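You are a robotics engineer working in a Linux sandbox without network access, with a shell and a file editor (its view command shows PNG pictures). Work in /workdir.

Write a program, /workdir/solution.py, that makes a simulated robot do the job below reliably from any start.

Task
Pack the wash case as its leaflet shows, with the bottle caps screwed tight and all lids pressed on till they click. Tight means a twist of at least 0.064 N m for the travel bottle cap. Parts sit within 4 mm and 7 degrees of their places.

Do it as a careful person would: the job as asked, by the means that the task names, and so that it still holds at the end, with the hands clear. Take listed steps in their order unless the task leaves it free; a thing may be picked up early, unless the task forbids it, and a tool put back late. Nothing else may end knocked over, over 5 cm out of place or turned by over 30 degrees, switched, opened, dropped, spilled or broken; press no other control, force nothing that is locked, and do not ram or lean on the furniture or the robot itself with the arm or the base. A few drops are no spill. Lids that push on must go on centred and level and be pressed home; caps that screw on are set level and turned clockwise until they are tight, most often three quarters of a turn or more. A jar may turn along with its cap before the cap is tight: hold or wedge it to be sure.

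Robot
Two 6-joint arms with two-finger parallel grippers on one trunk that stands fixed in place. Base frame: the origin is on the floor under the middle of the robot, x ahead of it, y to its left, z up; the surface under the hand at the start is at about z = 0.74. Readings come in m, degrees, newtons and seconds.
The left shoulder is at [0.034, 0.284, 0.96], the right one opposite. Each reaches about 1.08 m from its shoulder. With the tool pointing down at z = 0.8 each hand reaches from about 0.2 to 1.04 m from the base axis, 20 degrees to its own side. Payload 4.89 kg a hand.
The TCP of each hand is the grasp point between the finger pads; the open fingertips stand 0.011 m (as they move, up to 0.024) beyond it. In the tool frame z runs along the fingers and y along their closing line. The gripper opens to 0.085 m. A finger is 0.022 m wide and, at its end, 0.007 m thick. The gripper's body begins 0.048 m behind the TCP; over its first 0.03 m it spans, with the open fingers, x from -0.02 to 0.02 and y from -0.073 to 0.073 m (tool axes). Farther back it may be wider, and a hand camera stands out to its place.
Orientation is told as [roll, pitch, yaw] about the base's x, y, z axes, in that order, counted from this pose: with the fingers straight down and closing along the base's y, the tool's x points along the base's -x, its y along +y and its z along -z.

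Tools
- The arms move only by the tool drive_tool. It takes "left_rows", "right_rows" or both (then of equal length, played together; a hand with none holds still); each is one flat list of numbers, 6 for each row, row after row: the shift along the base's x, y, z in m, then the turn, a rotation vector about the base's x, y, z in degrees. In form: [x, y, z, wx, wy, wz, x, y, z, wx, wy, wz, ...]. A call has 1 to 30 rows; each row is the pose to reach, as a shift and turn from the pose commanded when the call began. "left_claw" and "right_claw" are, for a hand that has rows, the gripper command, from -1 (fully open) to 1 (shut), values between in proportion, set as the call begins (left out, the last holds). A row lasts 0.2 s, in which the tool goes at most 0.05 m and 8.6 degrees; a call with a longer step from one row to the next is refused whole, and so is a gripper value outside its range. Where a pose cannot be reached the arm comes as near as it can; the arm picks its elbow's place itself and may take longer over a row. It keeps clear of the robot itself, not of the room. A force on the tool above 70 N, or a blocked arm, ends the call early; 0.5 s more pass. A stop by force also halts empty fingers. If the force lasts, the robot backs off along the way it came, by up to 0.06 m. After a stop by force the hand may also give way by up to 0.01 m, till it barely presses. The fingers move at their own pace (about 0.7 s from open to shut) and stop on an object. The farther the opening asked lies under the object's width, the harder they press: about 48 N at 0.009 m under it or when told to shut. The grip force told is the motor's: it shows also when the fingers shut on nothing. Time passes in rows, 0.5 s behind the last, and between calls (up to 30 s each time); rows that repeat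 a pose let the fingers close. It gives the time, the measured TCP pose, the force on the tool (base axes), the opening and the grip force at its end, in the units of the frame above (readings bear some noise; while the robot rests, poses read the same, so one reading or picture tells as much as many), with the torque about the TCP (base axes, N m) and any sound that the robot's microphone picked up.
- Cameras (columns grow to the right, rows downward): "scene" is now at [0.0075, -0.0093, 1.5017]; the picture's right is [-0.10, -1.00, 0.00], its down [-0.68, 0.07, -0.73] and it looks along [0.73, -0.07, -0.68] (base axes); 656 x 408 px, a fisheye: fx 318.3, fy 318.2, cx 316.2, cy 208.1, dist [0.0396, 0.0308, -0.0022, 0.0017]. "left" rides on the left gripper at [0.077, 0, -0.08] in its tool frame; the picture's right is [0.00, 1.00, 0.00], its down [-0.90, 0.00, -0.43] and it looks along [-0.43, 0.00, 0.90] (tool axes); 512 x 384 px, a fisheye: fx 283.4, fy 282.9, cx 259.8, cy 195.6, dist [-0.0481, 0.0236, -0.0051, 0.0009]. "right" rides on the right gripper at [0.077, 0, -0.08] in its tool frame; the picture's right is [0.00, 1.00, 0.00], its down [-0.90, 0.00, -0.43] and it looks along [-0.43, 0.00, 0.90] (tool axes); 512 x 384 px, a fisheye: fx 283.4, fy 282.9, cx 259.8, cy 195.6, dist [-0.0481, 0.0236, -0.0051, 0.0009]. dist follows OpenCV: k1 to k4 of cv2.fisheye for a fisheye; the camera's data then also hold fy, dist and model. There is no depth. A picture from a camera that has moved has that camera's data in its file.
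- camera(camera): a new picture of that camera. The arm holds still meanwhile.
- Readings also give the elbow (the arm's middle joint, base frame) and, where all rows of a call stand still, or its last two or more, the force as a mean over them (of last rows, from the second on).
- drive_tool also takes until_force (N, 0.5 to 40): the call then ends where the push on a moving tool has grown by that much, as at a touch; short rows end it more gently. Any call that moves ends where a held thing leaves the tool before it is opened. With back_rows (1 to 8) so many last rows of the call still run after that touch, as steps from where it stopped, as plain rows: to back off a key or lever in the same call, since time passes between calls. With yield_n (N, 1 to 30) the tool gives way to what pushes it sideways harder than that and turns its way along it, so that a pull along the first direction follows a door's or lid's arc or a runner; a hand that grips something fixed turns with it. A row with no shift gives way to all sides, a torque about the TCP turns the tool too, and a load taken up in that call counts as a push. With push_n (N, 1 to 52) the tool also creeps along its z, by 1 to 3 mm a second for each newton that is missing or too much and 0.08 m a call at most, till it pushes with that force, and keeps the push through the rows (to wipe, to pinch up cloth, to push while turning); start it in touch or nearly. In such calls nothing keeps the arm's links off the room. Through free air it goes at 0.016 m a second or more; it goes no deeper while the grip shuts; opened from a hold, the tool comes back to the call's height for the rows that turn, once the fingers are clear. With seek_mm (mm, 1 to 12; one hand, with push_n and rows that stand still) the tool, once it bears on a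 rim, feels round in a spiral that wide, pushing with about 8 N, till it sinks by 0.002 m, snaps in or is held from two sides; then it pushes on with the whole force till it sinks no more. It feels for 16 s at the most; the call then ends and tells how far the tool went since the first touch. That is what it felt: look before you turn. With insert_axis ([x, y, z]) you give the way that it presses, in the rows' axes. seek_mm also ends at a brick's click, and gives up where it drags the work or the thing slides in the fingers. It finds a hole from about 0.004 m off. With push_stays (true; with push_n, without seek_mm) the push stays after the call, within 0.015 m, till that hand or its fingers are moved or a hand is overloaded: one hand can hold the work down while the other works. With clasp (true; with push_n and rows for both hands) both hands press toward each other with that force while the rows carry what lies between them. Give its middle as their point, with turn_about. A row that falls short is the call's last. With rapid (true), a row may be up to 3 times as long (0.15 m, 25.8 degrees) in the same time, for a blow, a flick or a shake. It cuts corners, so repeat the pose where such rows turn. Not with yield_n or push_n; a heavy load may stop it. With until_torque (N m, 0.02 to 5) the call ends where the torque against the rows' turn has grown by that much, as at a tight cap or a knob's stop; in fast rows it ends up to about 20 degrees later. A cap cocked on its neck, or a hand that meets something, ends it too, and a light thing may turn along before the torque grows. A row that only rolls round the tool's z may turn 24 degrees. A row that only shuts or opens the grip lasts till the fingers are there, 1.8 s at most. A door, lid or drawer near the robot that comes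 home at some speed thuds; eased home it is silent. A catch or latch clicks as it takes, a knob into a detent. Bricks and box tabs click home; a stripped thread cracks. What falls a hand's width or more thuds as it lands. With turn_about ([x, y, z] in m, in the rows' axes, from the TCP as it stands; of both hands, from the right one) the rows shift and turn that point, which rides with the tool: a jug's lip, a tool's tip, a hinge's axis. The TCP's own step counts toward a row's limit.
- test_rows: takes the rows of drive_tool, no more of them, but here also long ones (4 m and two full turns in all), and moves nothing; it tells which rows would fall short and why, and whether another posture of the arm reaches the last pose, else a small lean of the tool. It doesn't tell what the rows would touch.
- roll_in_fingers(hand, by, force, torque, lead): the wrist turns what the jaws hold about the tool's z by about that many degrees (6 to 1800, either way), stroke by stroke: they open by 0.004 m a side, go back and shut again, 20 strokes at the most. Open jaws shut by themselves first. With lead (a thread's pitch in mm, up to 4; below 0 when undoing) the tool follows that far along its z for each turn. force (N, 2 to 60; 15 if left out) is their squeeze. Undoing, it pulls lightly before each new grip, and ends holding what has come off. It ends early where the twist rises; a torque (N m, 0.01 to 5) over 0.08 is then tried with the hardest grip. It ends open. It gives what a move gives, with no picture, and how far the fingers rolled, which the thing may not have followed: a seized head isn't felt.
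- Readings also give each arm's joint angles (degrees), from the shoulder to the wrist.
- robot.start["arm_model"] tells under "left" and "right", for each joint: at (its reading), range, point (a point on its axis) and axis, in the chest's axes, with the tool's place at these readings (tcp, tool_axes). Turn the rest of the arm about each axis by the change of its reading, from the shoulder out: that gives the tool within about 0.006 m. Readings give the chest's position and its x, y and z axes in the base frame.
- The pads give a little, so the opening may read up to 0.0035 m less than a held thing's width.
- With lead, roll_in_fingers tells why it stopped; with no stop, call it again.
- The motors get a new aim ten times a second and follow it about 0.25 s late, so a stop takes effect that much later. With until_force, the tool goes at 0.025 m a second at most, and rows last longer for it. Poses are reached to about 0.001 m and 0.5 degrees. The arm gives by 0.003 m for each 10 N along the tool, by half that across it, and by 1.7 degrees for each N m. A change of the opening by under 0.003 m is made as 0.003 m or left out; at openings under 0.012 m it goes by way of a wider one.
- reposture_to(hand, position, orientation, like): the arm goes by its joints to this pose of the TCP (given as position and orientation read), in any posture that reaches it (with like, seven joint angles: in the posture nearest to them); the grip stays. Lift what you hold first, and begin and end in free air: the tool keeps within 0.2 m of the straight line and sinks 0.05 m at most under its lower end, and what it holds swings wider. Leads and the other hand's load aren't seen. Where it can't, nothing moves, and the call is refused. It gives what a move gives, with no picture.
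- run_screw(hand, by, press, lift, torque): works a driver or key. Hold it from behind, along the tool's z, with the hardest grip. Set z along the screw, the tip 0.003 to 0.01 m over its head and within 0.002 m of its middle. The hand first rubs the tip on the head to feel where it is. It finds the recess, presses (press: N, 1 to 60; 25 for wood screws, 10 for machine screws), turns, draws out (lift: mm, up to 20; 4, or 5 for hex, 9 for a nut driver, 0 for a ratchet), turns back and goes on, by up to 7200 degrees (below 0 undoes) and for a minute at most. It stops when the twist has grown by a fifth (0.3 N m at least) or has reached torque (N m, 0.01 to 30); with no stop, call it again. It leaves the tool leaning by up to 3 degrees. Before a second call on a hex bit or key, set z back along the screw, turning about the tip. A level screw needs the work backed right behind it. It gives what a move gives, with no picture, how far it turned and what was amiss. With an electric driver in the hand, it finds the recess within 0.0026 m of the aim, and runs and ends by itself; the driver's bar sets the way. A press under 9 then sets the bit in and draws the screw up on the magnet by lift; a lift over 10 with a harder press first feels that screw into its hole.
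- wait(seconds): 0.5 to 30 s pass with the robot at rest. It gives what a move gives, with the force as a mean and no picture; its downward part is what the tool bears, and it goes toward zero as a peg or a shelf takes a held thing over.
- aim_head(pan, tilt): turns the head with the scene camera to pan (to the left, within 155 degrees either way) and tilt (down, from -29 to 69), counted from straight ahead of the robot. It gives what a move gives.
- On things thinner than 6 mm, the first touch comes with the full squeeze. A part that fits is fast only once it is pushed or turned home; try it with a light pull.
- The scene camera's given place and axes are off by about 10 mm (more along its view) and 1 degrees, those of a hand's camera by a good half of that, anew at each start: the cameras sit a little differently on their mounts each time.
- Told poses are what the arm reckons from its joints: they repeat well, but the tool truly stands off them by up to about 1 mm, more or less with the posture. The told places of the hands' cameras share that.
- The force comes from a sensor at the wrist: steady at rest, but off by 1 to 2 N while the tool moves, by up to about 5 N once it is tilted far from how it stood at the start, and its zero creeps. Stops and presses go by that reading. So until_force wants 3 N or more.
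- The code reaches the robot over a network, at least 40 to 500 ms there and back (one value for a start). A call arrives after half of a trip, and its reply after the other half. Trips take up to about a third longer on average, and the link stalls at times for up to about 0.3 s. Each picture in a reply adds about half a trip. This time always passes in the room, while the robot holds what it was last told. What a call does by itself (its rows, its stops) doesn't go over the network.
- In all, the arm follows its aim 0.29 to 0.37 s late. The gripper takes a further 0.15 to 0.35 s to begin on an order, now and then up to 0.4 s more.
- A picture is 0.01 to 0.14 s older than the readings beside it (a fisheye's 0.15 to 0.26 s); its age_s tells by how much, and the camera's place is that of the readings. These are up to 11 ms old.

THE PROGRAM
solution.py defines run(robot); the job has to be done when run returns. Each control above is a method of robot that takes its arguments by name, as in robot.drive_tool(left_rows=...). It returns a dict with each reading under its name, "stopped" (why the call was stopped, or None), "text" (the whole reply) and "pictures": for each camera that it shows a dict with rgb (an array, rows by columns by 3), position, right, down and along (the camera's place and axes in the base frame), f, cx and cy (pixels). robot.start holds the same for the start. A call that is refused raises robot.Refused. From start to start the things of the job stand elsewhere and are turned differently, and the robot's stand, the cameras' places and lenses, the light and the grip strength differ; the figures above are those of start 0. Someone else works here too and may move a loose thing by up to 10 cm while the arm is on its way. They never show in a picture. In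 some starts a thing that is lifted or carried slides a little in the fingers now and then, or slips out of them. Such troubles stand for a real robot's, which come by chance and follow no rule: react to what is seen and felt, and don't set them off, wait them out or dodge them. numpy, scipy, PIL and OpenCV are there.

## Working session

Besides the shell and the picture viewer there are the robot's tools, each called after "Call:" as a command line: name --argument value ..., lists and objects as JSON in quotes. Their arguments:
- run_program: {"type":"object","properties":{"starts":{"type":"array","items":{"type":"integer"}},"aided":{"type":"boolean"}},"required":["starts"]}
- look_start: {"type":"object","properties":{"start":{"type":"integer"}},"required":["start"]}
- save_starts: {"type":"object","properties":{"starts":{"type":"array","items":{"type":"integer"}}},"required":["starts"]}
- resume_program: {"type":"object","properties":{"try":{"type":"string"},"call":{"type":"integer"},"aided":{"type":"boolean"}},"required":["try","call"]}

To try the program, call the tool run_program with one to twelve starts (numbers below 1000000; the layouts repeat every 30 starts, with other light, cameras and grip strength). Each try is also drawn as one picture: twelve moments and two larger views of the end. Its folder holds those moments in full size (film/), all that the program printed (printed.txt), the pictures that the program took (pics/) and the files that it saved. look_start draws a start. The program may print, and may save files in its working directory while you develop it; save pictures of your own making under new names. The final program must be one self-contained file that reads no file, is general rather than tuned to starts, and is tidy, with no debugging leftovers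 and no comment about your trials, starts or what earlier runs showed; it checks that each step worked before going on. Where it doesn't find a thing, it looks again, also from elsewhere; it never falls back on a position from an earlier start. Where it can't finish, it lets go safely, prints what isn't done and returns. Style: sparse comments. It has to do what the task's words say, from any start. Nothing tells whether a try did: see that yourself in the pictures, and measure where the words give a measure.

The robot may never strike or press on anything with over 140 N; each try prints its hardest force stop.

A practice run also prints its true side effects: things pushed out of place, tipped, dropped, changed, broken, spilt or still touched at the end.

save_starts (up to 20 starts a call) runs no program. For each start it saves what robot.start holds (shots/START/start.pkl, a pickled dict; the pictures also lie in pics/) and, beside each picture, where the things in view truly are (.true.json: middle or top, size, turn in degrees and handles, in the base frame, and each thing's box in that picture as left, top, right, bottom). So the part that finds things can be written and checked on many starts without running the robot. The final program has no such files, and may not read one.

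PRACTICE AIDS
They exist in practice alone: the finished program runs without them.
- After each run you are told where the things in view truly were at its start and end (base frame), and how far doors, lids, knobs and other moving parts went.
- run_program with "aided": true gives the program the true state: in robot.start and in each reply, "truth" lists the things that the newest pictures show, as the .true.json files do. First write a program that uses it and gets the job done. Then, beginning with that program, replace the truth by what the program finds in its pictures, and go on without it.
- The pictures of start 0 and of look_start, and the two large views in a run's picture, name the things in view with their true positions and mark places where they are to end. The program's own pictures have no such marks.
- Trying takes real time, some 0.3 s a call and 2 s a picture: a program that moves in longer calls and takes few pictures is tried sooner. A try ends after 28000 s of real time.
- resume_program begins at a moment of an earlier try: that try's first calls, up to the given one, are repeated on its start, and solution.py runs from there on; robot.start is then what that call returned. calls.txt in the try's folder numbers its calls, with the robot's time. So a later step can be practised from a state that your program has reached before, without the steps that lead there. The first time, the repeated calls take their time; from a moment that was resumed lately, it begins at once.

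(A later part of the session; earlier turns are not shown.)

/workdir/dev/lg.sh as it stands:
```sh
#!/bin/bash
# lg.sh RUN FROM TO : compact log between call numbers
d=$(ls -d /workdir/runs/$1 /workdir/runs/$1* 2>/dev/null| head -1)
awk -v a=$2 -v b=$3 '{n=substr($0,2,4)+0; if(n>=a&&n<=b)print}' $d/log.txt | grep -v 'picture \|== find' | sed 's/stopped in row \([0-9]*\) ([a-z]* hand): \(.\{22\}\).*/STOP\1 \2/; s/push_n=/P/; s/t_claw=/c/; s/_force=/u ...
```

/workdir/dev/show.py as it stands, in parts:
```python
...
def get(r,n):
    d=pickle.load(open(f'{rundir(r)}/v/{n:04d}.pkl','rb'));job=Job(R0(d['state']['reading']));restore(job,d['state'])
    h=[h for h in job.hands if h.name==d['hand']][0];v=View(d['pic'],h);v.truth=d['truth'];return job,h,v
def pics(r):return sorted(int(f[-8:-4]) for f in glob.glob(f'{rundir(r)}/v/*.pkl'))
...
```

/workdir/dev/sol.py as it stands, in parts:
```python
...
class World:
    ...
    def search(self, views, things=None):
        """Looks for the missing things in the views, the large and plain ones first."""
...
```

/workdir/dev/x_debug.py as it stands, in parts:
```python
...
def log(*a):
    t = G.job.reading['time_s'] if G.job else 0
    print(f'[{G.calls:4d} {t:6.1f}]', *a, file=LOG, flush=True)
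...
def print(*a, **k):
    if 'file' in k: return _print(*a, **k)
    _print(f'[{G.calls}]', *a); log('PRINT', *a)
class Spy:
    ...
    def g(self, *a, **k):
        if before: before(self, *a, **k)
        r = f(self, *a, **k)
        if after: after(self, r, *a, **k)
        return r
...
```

```bash
cd /workdir/dev; echo start11; ./lg.sh 026_start11 266 273 'give1.0.*=0\.[0-4]' ; echo; ./lg.sh 026_start11 352 363 'fit\|errs'; echo start17;  ./lg.sh 026_start17 311 319 'fit\|errs'; ./lg.sh 026_start17 358 385 'give1.0.*=0\.[0-4]'; grep -h "SLID" ../runs/026*/log.txt; grep -h "g[0-9.]*/[0-9]*" ../runs/026_start17/log.txt | awk '/ n5 d\[0. 0. 0.\]/' | sed 's/.*claw=//; s/->.* g/ g/' | head -50 | tr '\n' ';'
```

```text
start11
266 l n8 d[-0.09 0.03 -28.09] w[-0.09 0.01 -0.03] uf7 -> p [653.7 433.8 776.2] o [-0.1 24.3 -110.1] F [-1. 0.4 -0.7] T [-0.09, -0.14, -0.04] g56.2/0 
267 fit day cream pot give6 41/90=0.43 move [-0.12 0.3 0.] [0. 0. -0.]
267 errs wash case:[0.19 0.12 0. 0.41]
268 l n5 d[0. 0. 0.] w[0. 0. 0.] c0.2 -> p [653.4 433.9 776.6] o [0. 23.8 -110.] F [-0.9 0.6 -0.6] T [-0.13, -0.12, -0.03] g37.7/18 heard: crack
269 fit day cream pot give1.0 42/56=0.69 move [-0.68 -0.01 0.] [0. 0. 0.]
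269 == place left
270 l n7 d[0. 0. 128.25] w[0. 0. 0.01] -> p [653.6 433.9 904.9] o [0. 23.7 -110.] F [-0.8 0.3 -1.4] T [-0.05, -0.13, -0.04] g37.7/19 
271 l n14 d[-25.92 -452.06 -0.09] w[-0.16 0.07 -19.36] -> p [627.4 -18.6 904.3] o [-0.2 23.9 -129.5] F [-0.7 0.5 -0.8] T [-0.12, -0.09, -0.02] g37.4/17 
271 PRINT the day cream pot slipped out of the fingers; trying again
272 l n17 d[11.25 -4.91 186.35] w[-26.35 -3.03 90.56] -> p [639.2 -22.9 1091.1] o [-0.3 -0.1 -37.7] F [-1.3 0.3 -0.8] T [-0.1, -0.17, 0.01] g37.4/17 
273 fit wash case give6 143/145=0.95 move [0.59 0.33 0.] [0. 0. 0.19]
273 fit soap give6 15/90=0.16 move [10.67 -7.54 0.] [0. 0. 3.53]
273 errs wash case:[0.19 0.12 0. 0.41] day cream pot:LOST soap:LOST

352 l n13 d[-326.63 265.99 76.94] w[0.05 0.05 31.21] -> p [419.4 270.4 1029.9] o [0.2 0.2 -0.2] F [-0.2 0.3 -0.9] T [-0.09, -0.02, 0.03] g36.6/16 
353 r n11 d[327.54 -47.69 -76.89] w[0.09 0.04 8.43] -> p [747.3 -318.2 953.2] o [-0.1 0.2 8.4] F [0.1 -0.1 0.1] T [0.0, 0.03, 0.01] g85.1/0 
355 r n8 d[210.54 -4.19 -0.39] w[1.06 -7.99 -2.21] -> p [957.8 -322. 953.2] o [-0.2 -7.9 6.1] F [0.2 0.6 0.2] T [-0.09, 0.06, -0.01] g85.1/0 
357 r n16 d[-537.95 52.02 77.17] w[-0.37 7.97 -6.17] -> p [420.2 -270.3 1029.9] o [0. -0.1 0.] F [0.6 0.2 -0.2] T [-0.02, 0.08, -0.01] g85.1/0 
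358 l n18 d[304.26 89.8 -125.81] w[0.03 -0.1 123.36] -> p [724.8 359.5 904.4] o [-0.1 0.2 123.] F [-0.6 0.3 -1.] T [-0.08, -0.07, 0.02] g36.6/16 
360 l n11 d[16.23 -326.49 -0.07] w[0.05 0.04 -44.42] -> p [740.3 33.2 903.8] o [0.1 0. 79.1] F [-0.6 0.4 -1.1] T [-0.08, -0.07, 0.0] g36.6/15 
362 l n13 d[-320.46 236.73 125.95] w[-0.03 -0.02 -78.88] -> p [595.2 140.7 960.7] o [0. -0.2 43.1] F [-0.1 -0.1 -1.4] T [-0.02, -0.02, 0.02] g32.6/0 STOP6 the held thing left th
362 PRINT the left hand was stopped on its way; trying again
363 l n12 d[43.76 -163.84 130.25] w[-0.01 0.22 -80.53] -> p [638.6 -23.3 1091.] o [0.2 0. -37.2] F [-0.7 0.4 -1.] T [-0.1, -0.08, 0.03] g32.6/0 heard: thud
start17
312 r n1 d[-0.09 -0.05 0.] w[0.06 -0.03 -0.02] -> p [733.3 -53.1 803.3] o [0.2 -5.9 130.5] F [0.5 -0.6 0.8] T [0.07, 0.06, 0.01] g56.4/0 
313 r n8 d[-0.07 -0.08 -28.35] w[0.06 -0.03 -0.02] uf7 -> p [733.2 -53.4 775.] o [-0.5 -6.1 130.5] F [0. -0.7 0.5] T [0.1, -0.01, 0.01] g56.4/0 
315 r n5 d[0. 0. 0.] w[0. 0. 0.] c0.2 -> p [733.2 -53.4 775.] o [-0.5 -6.1 130.5] F [0. -0.7 0.5] T [0.1, 0.0, 0.0] g41.6/22 
316 == place right
317 r n7 d[0. 0. 128.07] w[-0. -0. -0.02] -> p [733.1 -53.2 903.6] o [-0.2 -6.2 130.5] F [0.3 0. -0.2] T [0.0, 0.05, 0.0] g41.6/21 
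318 r n14 d[183.92 -46.03 -0.18] w[-0.01 -0.37 -91.45] -> p [799.4 -69.5 902.9] o [-0.2 -6.1 97.7] F [0.6 0.3 0.5] T [-0.05, 0.08, 0.01] g30.8/0 STOP5 the held thing left th
318 PRINT the night cream pot slipped out of the fingers; trying again
319 r n12 d[-16.12 -6.3 187.92] w[1.89 -0.78 -72.22] -> p [783.1 -76.4 1091.1] o [0.1 -8.2 25.5] F [0.9 0.5 0.3] T [-0.09, 0.13, 0.0] g33.6/0 
358 r n7 d[0.08 -0.08 -24.69] w[0.05 -0.03 -0.01] uf7 -> p [870.8 140.6 767.9] o [0. 23.8 -119.5] F [1.2 0.3 1.] T [-0.1, 0.2, 0.07] g56.4/0 
359 errs wash case:[-0.24 -0.45 0. 0.07] shampoo bottle's cap:[-3.07 -53.3 0.25]
360 r n5 d[0. 0. 0.] w[0. 0. 0.] c0.2 -> p [870.8 140.7 768.1] o [0.1 23.8 -119.5] F [1. 0.7 1.1] T [-0.14, 0.17, 0.05] g41.6/24 
361 fit day cream pot's lid give1.0 63/64=0.91 move [0.47 -0.11 0.] [0. 0. 0.]
361 == place right
362 r n7 d[0. 0. 127.84] w[0. 0. -0.] -> p [870.9 140.2 895.8] o [0. 23.8 -119.5] F [0.6 0.3 0.2] T [-0.06, 0.12, 0.03] g41.6/25 
363 r n27 d[-179.1 -226.32 0.11] w[0.01 -0.12 162.16] -> p [691.8 -86.3 896.7] o [0. 24.2 42.5] F [-0.5 -0.9 -0.5] T [0.1, -0.05, -0.05] g34.0/0 STOP27 the held thing left th
363 PRINT the day cream pot's lid slipped out of the fingers; trying again
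364 r n7 d[8.11 3.74 193.07] w[13.97 -19.84 -14.48] -> p [699.5 -82.4 1089.7] o [-0.1 0. 27.7] F [0.5 -0.1 0.] T [0.02, 0.07, -0.01] g33.6/0 
365 fit wash case give6 122/126=0.93 move [0.87 -0.12 0.] [0. 0. 0.09]
365 errs wash case:[-0.24 -0.45 0. 0.07]
365 == pick day cream pot's lid right Hold(width=42, tips=3.5, yaw=0.0, aside=0.0, cost=0.0) angles [0. 6. 0.] cost 0.2
366 r n8 d[-6.87 -0.6 -200.79] w[-1.45 5.88 -27.3] c-0.318 -> p [693. -82.4 888.8] o [-0.2 5.9 0.5] F [-0.2 -0.5 0.6] T [0.07, -0.04, 0.0] g55.7/0 
367 fit wash case give6 37/37=0.88 move [1.02 -0.03 0.] [0. 0. 0.06]
367 errs wash case:[-0.24 -0.45 0. 0.07]
368 r n1 d[-0.27 -0.14 0.] w[0.06 0.03 -0.02] -> p [692.9 -82.4 888.9] o [-0.2 5.9 0.5] F [-0.3 -0.5 0.5] T [0.08, -0.04, 0.0] g55.7/0 
369 r n22 d[-0.07 -0.19 -97.21] w[0.06 0.03 -0.02] uf7 -> p [692.2 -83.1 791.6] o [0.2 6.1 0.6] F [0.4 -0.7 0.8] T [0.12, 0.05, -0.02] g55.7/0 
370 errs wash case:[-0.24 -0.45 0. 0.07] shampoo bottle's cap:[-3.07 -53.3 0.25]
371 r n1 d[-0.06 0.31 0.] w[-0.06 -0.03 -0.04] -> p [692.2 -83.1 791.7] o [0.2 6.1 0.6] F [0.2 -0.3 0.5] T [0.05, 0.03, 0.0] g55.7/0 
372 r n7 d[0.08 0.11 -24.78] w[-0.06 -0.03 -0.04] uf7 -> p [692.5 -83.2 766.3] o [0.2 6.1 0.6] F [-0.3 -0.4 0.1] T [0.05, -0.04, 0.0] g55.7/0 
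373 errs wash case:[-0.24 -0.45 0. 0.07] shampoo bottle's cap:[-3.07 -53.3 0.25]
374 r n5 d[0. 0. 0.] w[0. 0. 0.] c0.2 -> p [692.5 -83.1 766.6] o [-0.2 6. 0.5] F [-0.2 -0.6 0.1] T [0.08, -0.02, -0.01] g42.0/26 
375 fit day cream pot's lid give1.0 62/62=0.93 move [0.29 0.32 0.] [0. 0. 0.]
375 == place right
376 r n7 d[0. 0. 127.88] w[-0. 0. -0.01] -> p [692.1 -83. 894.4] o [-0.3 6. 0.5] F [0.4 -0.5 0.] T [0.07, 0.06, -0.02] g42.0/26 
377 r n21 d[215.49 -68.83 0.06] w[-0.03 -0.2 147.65] -> p [908. -151.6 894.9] o [-0.1 6.1 147.9] F [-0.1 0.2 0.3] T [-0.03, -0.01, -0.01] g42.0/26 
378 fit wash case give6 93/99=0.89 move [-0.17 -0.08 0.] [0. 0. 0.12]
378 errs wash case:[-0.41 -0.52 0. 0.19] day cream pot's lid:[-0.64 -0.17 0.45]
379 r n1 d[7.04 -4.48 -0.09] w[0.04 0.01 0.21] -> p [914.2 -156.5 895.] o [-0.1 6.1 148.4] F [-0.1 0.4 0.2] T [-0.08, -0.01, -0.01] g42.0/26 
380 r n7 d[0.22 0.09 -52.62] w[0.04 0.01 -0.06] -> p [915.1 -156. 842.2] o [-0.1 6.1 148.4] F [0.4 0.4 0.6] T [-0.07, 0.06, -0.02] g42.0/26 
381 fit wash case give6 74/78=0.89 move [0.09 -0.15 0.] [0. 0. 0.03]
381 errs wash case:[-0.32 -0.67 0. 0.23] day cream pot's lid:[-0.54 -0.56 0.75]
381 fit day cream pot give0.7 11/13=0.61 move [-0.06 -0.42 0.] [0. 0. -0.]
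382 r n6 d[0.09 -0.19 -18.53] w[0.04 0.01 -0.01] uf6 -> p [914.8 -156. 823.8] o [-0.1 6.1 148.4] F [0.2 0.4 0.4] T [-0.06, 0.03, -0.01] g42.0/26 
383 r n2 d[0.08 -0.1 -1.56] w[0.04 0.01 -0.03] -> p [914.6 -155.8 821.8] o [-0.1 6.1 148.4] F [0.7 -0.1 0.5] T [0.0, 0.11, -0.01] g42.0/27 
384 r n7 d[0.14 -0.16 -5.91] w[0.04 0.01 -0.03] -> p [915.7 -156. 819.7] o [-0.2 6.2 148.3] F [-0.2 0.3 7.] T [-0.04, 0.11, -0.02] g42.0/27 
384 LOWER day cream pot's lid straight felt [-0.9 0.4 6.5] height 5.1
385 r n3 d[0. 0. 10.] w[-0. -0. 0.02] -> p [915.8 -156.8 825.9] o [-0.1 6.1 148.4] F [0. 0.2 -0.2] T [-0.03, 0.0, -0.02] g42.0/26 
[ 249  557.4]    SLID? [-1.92 -0.02  3.57] [ 0.   -1.5  -0.01]
[ 228  471.1]    SLID? [-2.8  -0.    4.94] [ -0.   -12.45   0.  ]
[ 206  485.8]    SLID? [-0.62 -0.    1.91] [ 0. -0. -0.]
0.341  g35.9/22 ;0.0471  g40.9/0 ;0.341  g35.5/24 ;0.0471  g40.5/0 ;0.341  g35.5/21 ;0.0471  g40.9/0 ;0.482  g29.6/21 ;0.188  g34.8/0 ;1  g29.6/36 ;0.0941  g38.4/0 ;1  g30.0/36 ;0.0941  g38.8/0 ;0.482  g29.6/25 ;0.188  g34.8/0 ;1  g29.6/36 ;0.0941  g38.4/0 ;1  g29.3/36 ;0.0941  g38.4/0 ;0.482  g29.6/26 ;0.188  g34.8/0 ;1  g30.0/36 ;0.0941  g38.8/0 ;1  g30.0/36 ;0.0941  g38.8/0 ;0.588  g26.0/28 ;0.294  g30.4/0 ;0.2  g40.1/19 ;-0.0941  g47.1/0 ;0.2  g40.1/18 ;-0.0941  g46.0/0 ;0.2  g41.6/22 ;0.2  g41.2/24 ;-0.0941  g46.4/0 ;0.2  g41.6/24 ;0.2  g42.0/26 ;-0.0941  g47.1/0 ;0.2  g42.0/25 ;-0.0941  g47.1/0 ;0.2  g42.0/25 ;
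```

```bash
cd /workdir/dev; cat > grips.py <<'EOF'
import sys,re,glob
for d in sorted(sum((glob.glob(f'/workdir/runs/{r}*') for r in sys.argv[1:]),[])):
    o=[];name=None;full=''
    for l in open(d+'/log.txt'):
        if '== pick' in l:name=l.split('pick ')[1];t=l.split('angles')[1].replace('[',' ').split()[1];name=re.split(' left| right',name)[0]
        m=re.search(r' n5 d\[0. 0. 0.\].*claw=([-.\d]+) .* g([\d.]+)/(\d+)(.*)',l)
        if m and m[1]=='1' and not full:full=m[3]
        if m and name:
            k={'day cream pot':'pot','night cream pot':'pot',"day cream pot's lid":'plid','shampoo bottle':'bot',"shampoo bottle's cap":'cap','toothbrush tube':'tube','soap dish':'dish','soap':'soap','soap dish lid':'dlid','wash case lid':'clid'}.get(name)
            if k and (k=='pot' or not any(x.startswith(k+':') for x in o)):o.append(f"{k}:{m[2]}/{m[3]}"+(f'@{t}' if k=='pot' else '')+('!' if 'crack' in m[4] else ''))
            name=None
    print(d.split('/')[-1],full,*o)
EOF
python3 grips.py 019 020 022 026; python3 - <<'EOF'
from show import *
for n in (361,365,375):
    j,h,v=get('026_start17',n);print([(u['centre'],u.get('tilt')) for u in v.truth if u['name']=='cream pot lid'])
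EOF
./lg.sh 026_start14 396 409 'fit\|errs' | head -20;  python3 show.py 026_start17 367 375 026_start11 267 269 026_start14 277 407
```

```text
019_start0 48 cap:30.0/28 tube:25.5/33 pot:39.5/21@6. pot:42.0/29@0. plid:41.7/30 dish:72.8/30 soap:61.9/17 dlid:80.1/33 clid:13.7/48
020_start1 44 bot:35.5/42 cap:30.0/43 tube:26.0/43 pot:38.5/24@0. pot:42.0/43@0. plid:42.0/43 dish:72.7/43 soap:62.0/21 dlid:80.0/43 clid:14.0/44
020_start2 33 bot:35.2/30 cap:29.1/33 tube:25.6/33 pot:40.0/19@0. pot:40.8/27@18. plid:41.3/33 dish:72.8/27 soap:62.0/20 dlid:80.0/33 clid:14.0/34
020_start3 43 bot:35.1/41 cap:29.1/42 tube:26.0/42
020_start4 30 bot:36.0/29 cap:30.0/29 tube:26.0/29 pot:38.8/18@0. pot:41.6/29@0. plid:41.6/29 dish:72.8/29 soap:62.0/18 dlid:80.0/29 clid:14.0/30
020_start6 26 bot:36.1/25 cap:29.2/25 tube:26.0/25 pot:40.0/15@0. pot:40.7/20@0. plid:41.6/25 dish:72.9/25 soap:62.1/17 dlid:80.0/26 clid:13.6/26
020_start7 34 bot:35.2/26 cap:29.4/26 tube:25.9/34 pot:40.0/20@12. pot:41.6/26@0. plid:41.9/27 dish:65.9/0 soap:62.1/19 dlid:80.0/27 clid:14.1/34
020_start8 40 bot:35.7/39 cap:29.1/39 tube:26.0/39 pot:39.1/22@6. pot:41.2/39@12. plid:41.8/39 dish:72.8/39 soap:62.0/19 dlid:80.0/39 clid:13.9/40
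020_start9 30 bot:36.0/28 cap:29.6/29 tube:25.6/30 pot:40.0/22@18. pot:41.6/29@0. plid:41.2/30
022_start3 43 bot:35.1/42 cap:29.1/42 tube:26.0/42 pot:38.5/24@0. pot:41.1/41@0. plid:41.6/42 dish:72.8/42 soap:61.9/24 dlid:80.1/42 clid:14.0/43
026_start10 38 bot:36.0/30 cap:29.9/30 tube:25.6/30 pot:40.0/22@12. pot:40.7/22@0. plid:41.8/29 dish:72.7/23 soap:61.9/18 dlid:79.9/30 clid:14.0/38
026_start11 41 bot:35.5/40 cap:29.6/40 tube:25.5/40 pot:37.7/18@24.!
026_start12 40 bot:35.5/24 cap:29.4/27 tube:25.9/32 pot:39.7/22@6. pot:41.6/31@0. plid:41.9/29 dish:73.0/26 soap:62.1/19 dlid:80.0/31 clid:14.1/40
026_start13 44 bot:35.5/43 cap:29.5/42 tube:26.0/44 pot:39.6/24@0. pot:41.5/43@0. plid:42.0/43 dish:72.7/39 soap:61.9/21 dlid:80.0/43 clid:13.9/44
026_start14 46 bot:35.9/36 cap:29.2/36 tube:26.0/45 pot:39.3/21@0. pot:40.7/31@30. plid:41.6/41
026_start15 37 bot:36.0/26 cap:29.5/29 tube:26.0/29
026_start16 39 bot:36.0/38 cap:30.0/37 tube:26.0/38 pot:39.2/22@12. pot:40.8/38@0. plid:41.6/38 dish:72.8/38 soap:62.0/23 dlid:80.0/38 clid:14.0/39
026_start17 36 bot:35.9/22 cap:29.6/21 tube:26.0/28 pot:40.1/19@36. pot:40.1/18@6. pot:41.6/22@-6. pot:41.2/24@-6. plid:41.6/24
026_start18 32 bot:36.0/31 cap:30.1/31 tube:25.9/31 pot:38.9/18@0. pot:41.9/31@12. plid:41.6/31 dish:72.7/32 soap:61.9/18 dlid:79.9/31 clid:14.0/31
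026_start5  bot:35.5/31
[([0.873, 0.144, 0.748], 0), ([0.751, 0.178, 0.748], 0)]
[([0.691, -0.083, 0.748], 180), ([0.751, 0.178, 0.748], 0)]
[([0.691, -0.083, 0.748], 180), ([0.751, 0.178, 0.748], 0)]
396 l n4 d[0. 0. 35.] w[-0. 0. -0.] -> p [855.7 136.9 844.1] o [0.1 0.1 -128.3] F [-0.1 0.2 -0.6] T [-0.01, -0.01, -0.02] g0.0/37 
396 ######## pack night cream pot's lid cpu 27
396 == pick night cream pot's lid left Hold(width=42, tips=3.5, yaw=0.0, aside=0.0, cost=0.0) angles [170. 36. 0.] cost 11.1
397 l n3 d[0. 0. 48.17] w[-0. -0. -0.] -> p [855.4 136.8 892.4] o [0.1 0.1 -128.3] F [0. 0.2 -0.7] T [-0.01, 0.01, -0.01] g0.0/37 
398 l n25 d[15.89 132.19 2.24] w[20.64 21.04 164.99] c-0.318 -> p [871.6 268.9 894.9] o [0. 19.9 39.2] F [0. -1. -0.2] T [0.15, 0.0, -0.05] g55.6/0 
399 l n24 d[208.98 167.27 -3.97] w[-19.13 -5.03 130.02] c-0.318 -> p [1080.3 436.5 890.8] o [0.1 36. 170.4] F [2. -1.4 -0.1] T [0.22, 0.2, 0.08] g55.6/0 
401 l n1 d[-0.39 0.05 0.] w[0.02 -0. -0.07] -> p [1080.2 436.4 890.6] o [0.1 36. 170.4] F [2. -1.4 -0.2] T [0.21, 0.19, 0.08] g55.6/0 
402 l n22 d[-0.05 0.01 -97.77] w[0.02 -0. -0.07] uf7 -> p [1079.8 436.5 792.3] o [0.1 36. 170.4] F [2.1 -1. 0.7] T [0.18, 0.3, 0.05] g55.6/0 
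404 l n1 d[0.06 -0.24 0.] w[0.02 -0. -0.07] -> p [1079.8 435.4 792.3] o [0.1 36. 169.9] F [2.5 -1. 0.7] T [0.17, 0.34, 0.07] g55.6/0 
405 l n7 d[0.07 0.24 -24.51] w[0.02 -0. 0.08] uf7 -> p [1079.8 436. 767.9] o [0.1 36. 169.9] F [1.9 -1.4 0.4] T [0.2, 0.22, 0.1] g55.6/0 
407 l n5 d[0. 0. 0.] w[0. 0. 0.] c0.2 -> p [1079.8 436. 767.9] o [0.1 36. 169.9] F [2.4 -1.5 1.] T [0.24, 0.31, 0.12] g41.6/40 
408 == place left
409 l n7 d[0. 0. 127.88] w[0. 0. -0.02] -> p [1079.9 436. 896.1] o [0.1 35.9 169.9] F [2.7 -1.3 -0.1] T [0.22, 0.28, 0.08] g41.6/40 
409 == set_down left 
409 PRINT the left hand finds no clear way; trying again
409 == place left
409 == set_down left 
409 PRINT the left hand finds no clear way; trying again
409 == place left
409 == set_down left Traceback (most recent call last):
  File "/workdir/dev/show.py", line 33, in <module>
    else:ims.append(overlay(r,int(a.rstrip('L')),1.25 if len(sys.argv)<7 else .9,a.endswith('L')))
                    ~~~~~~~^^^^^^^^^^^^^^^^^^^^^^^^^^^^^^^^^^^^^^^^^^^^^^^^^^^^^^^^^^^^^^^^^^^^^^
  File "/workdir/dev/show.py", line 22, in overlay
    job,h,v=get(r,n);img=cv2.resize(lab(v),None,fx=s,fy=s,interpolation=0) if labels else np.uint8(np.clip(big(v,s)*gain,0,255))
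            ~~~^^^^^
  File "/workdir/dev/show.py", line 17, in get
    d=pickle.load(open(f'{rundir(r)}/v/{n:04d}.pkl','rb'));job=Job(R0(d['state']['reading']));restore(job,d['state'])
                  ~~~~^^^^^^^^^^^^^^^^^^^^^^^^^^^^^^^^^^^
FileNotFoundError: [Errno 2] No such file or directory: '/workdir/runs/026_start14/v/0277.pkl'
```

View /workdir/pics/m.png

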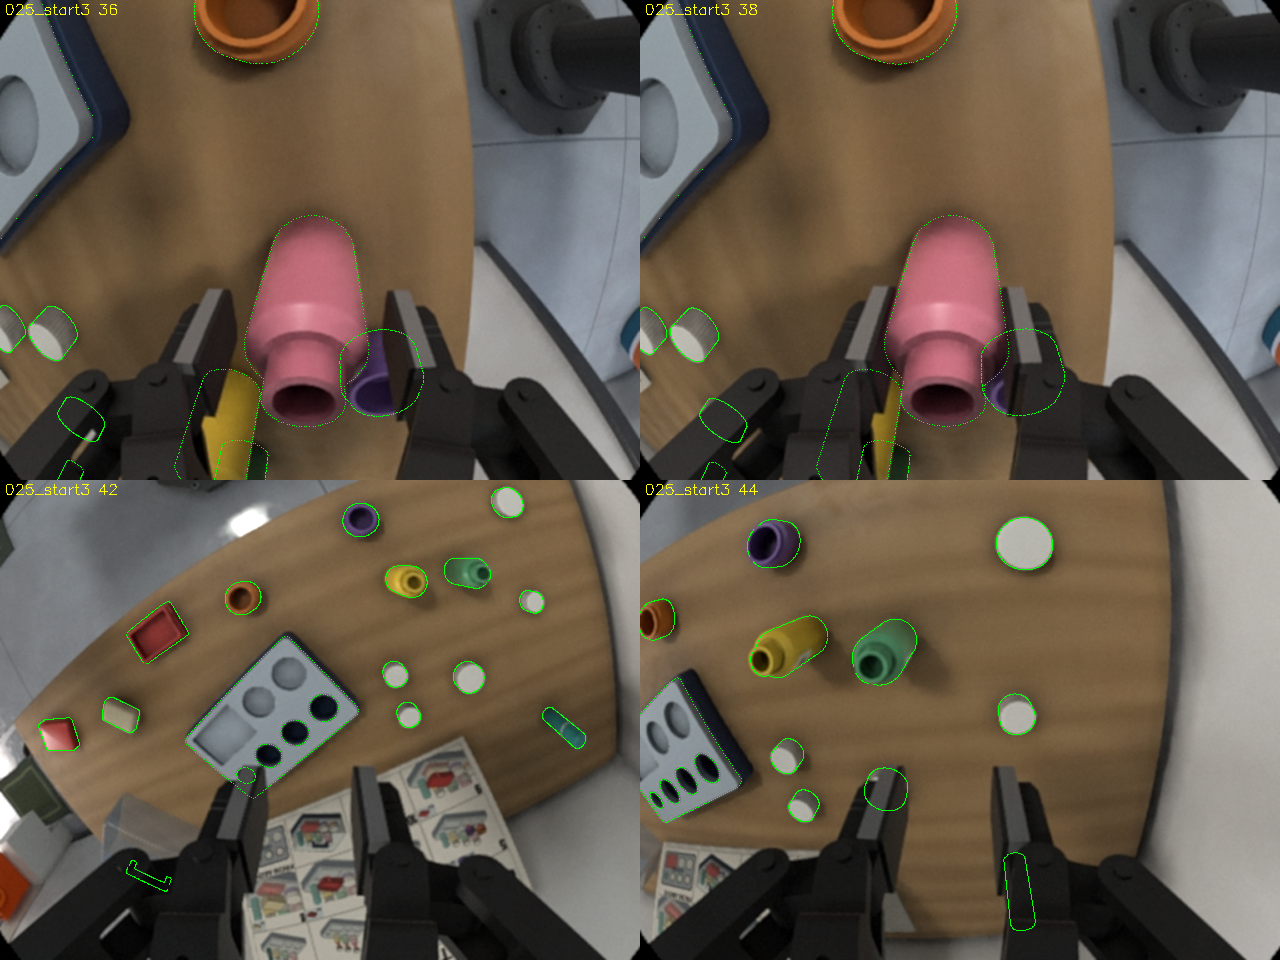

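```bash
cd /workdir/dev; ./lg.sh 026_start14 277 279 'errs' | grep "fit\|PRINT" | cut -c1-90 | head -8; ./lg.sh 026_start13 446 449 'errs' | grep "fit\|PRINT" | cut -c1-90 | head; python3 - <<'EOF'
from show import *
print([n for n in pics('026_start14') if 270<n<280],[n for n in pics('026_start13') if 440<n<450])
EOF
python3 show.py 026_start17 367 375 026_start14 278 026_start13 448
```

```text
278 fit toothbrush tube give1.0 36/59=0.56 move [0.29 0.28 0.] [0. 0. 0.]
279 PRINT the fingers did not take the toothbrush tube as meant; trying again
448 fit soap dish lid give1.0 41/73=0.53 move [-0.08 0.07 0.] [-0. 0. -0.1]
449 PRINT the fingers did not take the soap dish lid as meant; trying again
[273, 276, 278] [443, 446, 448]
```

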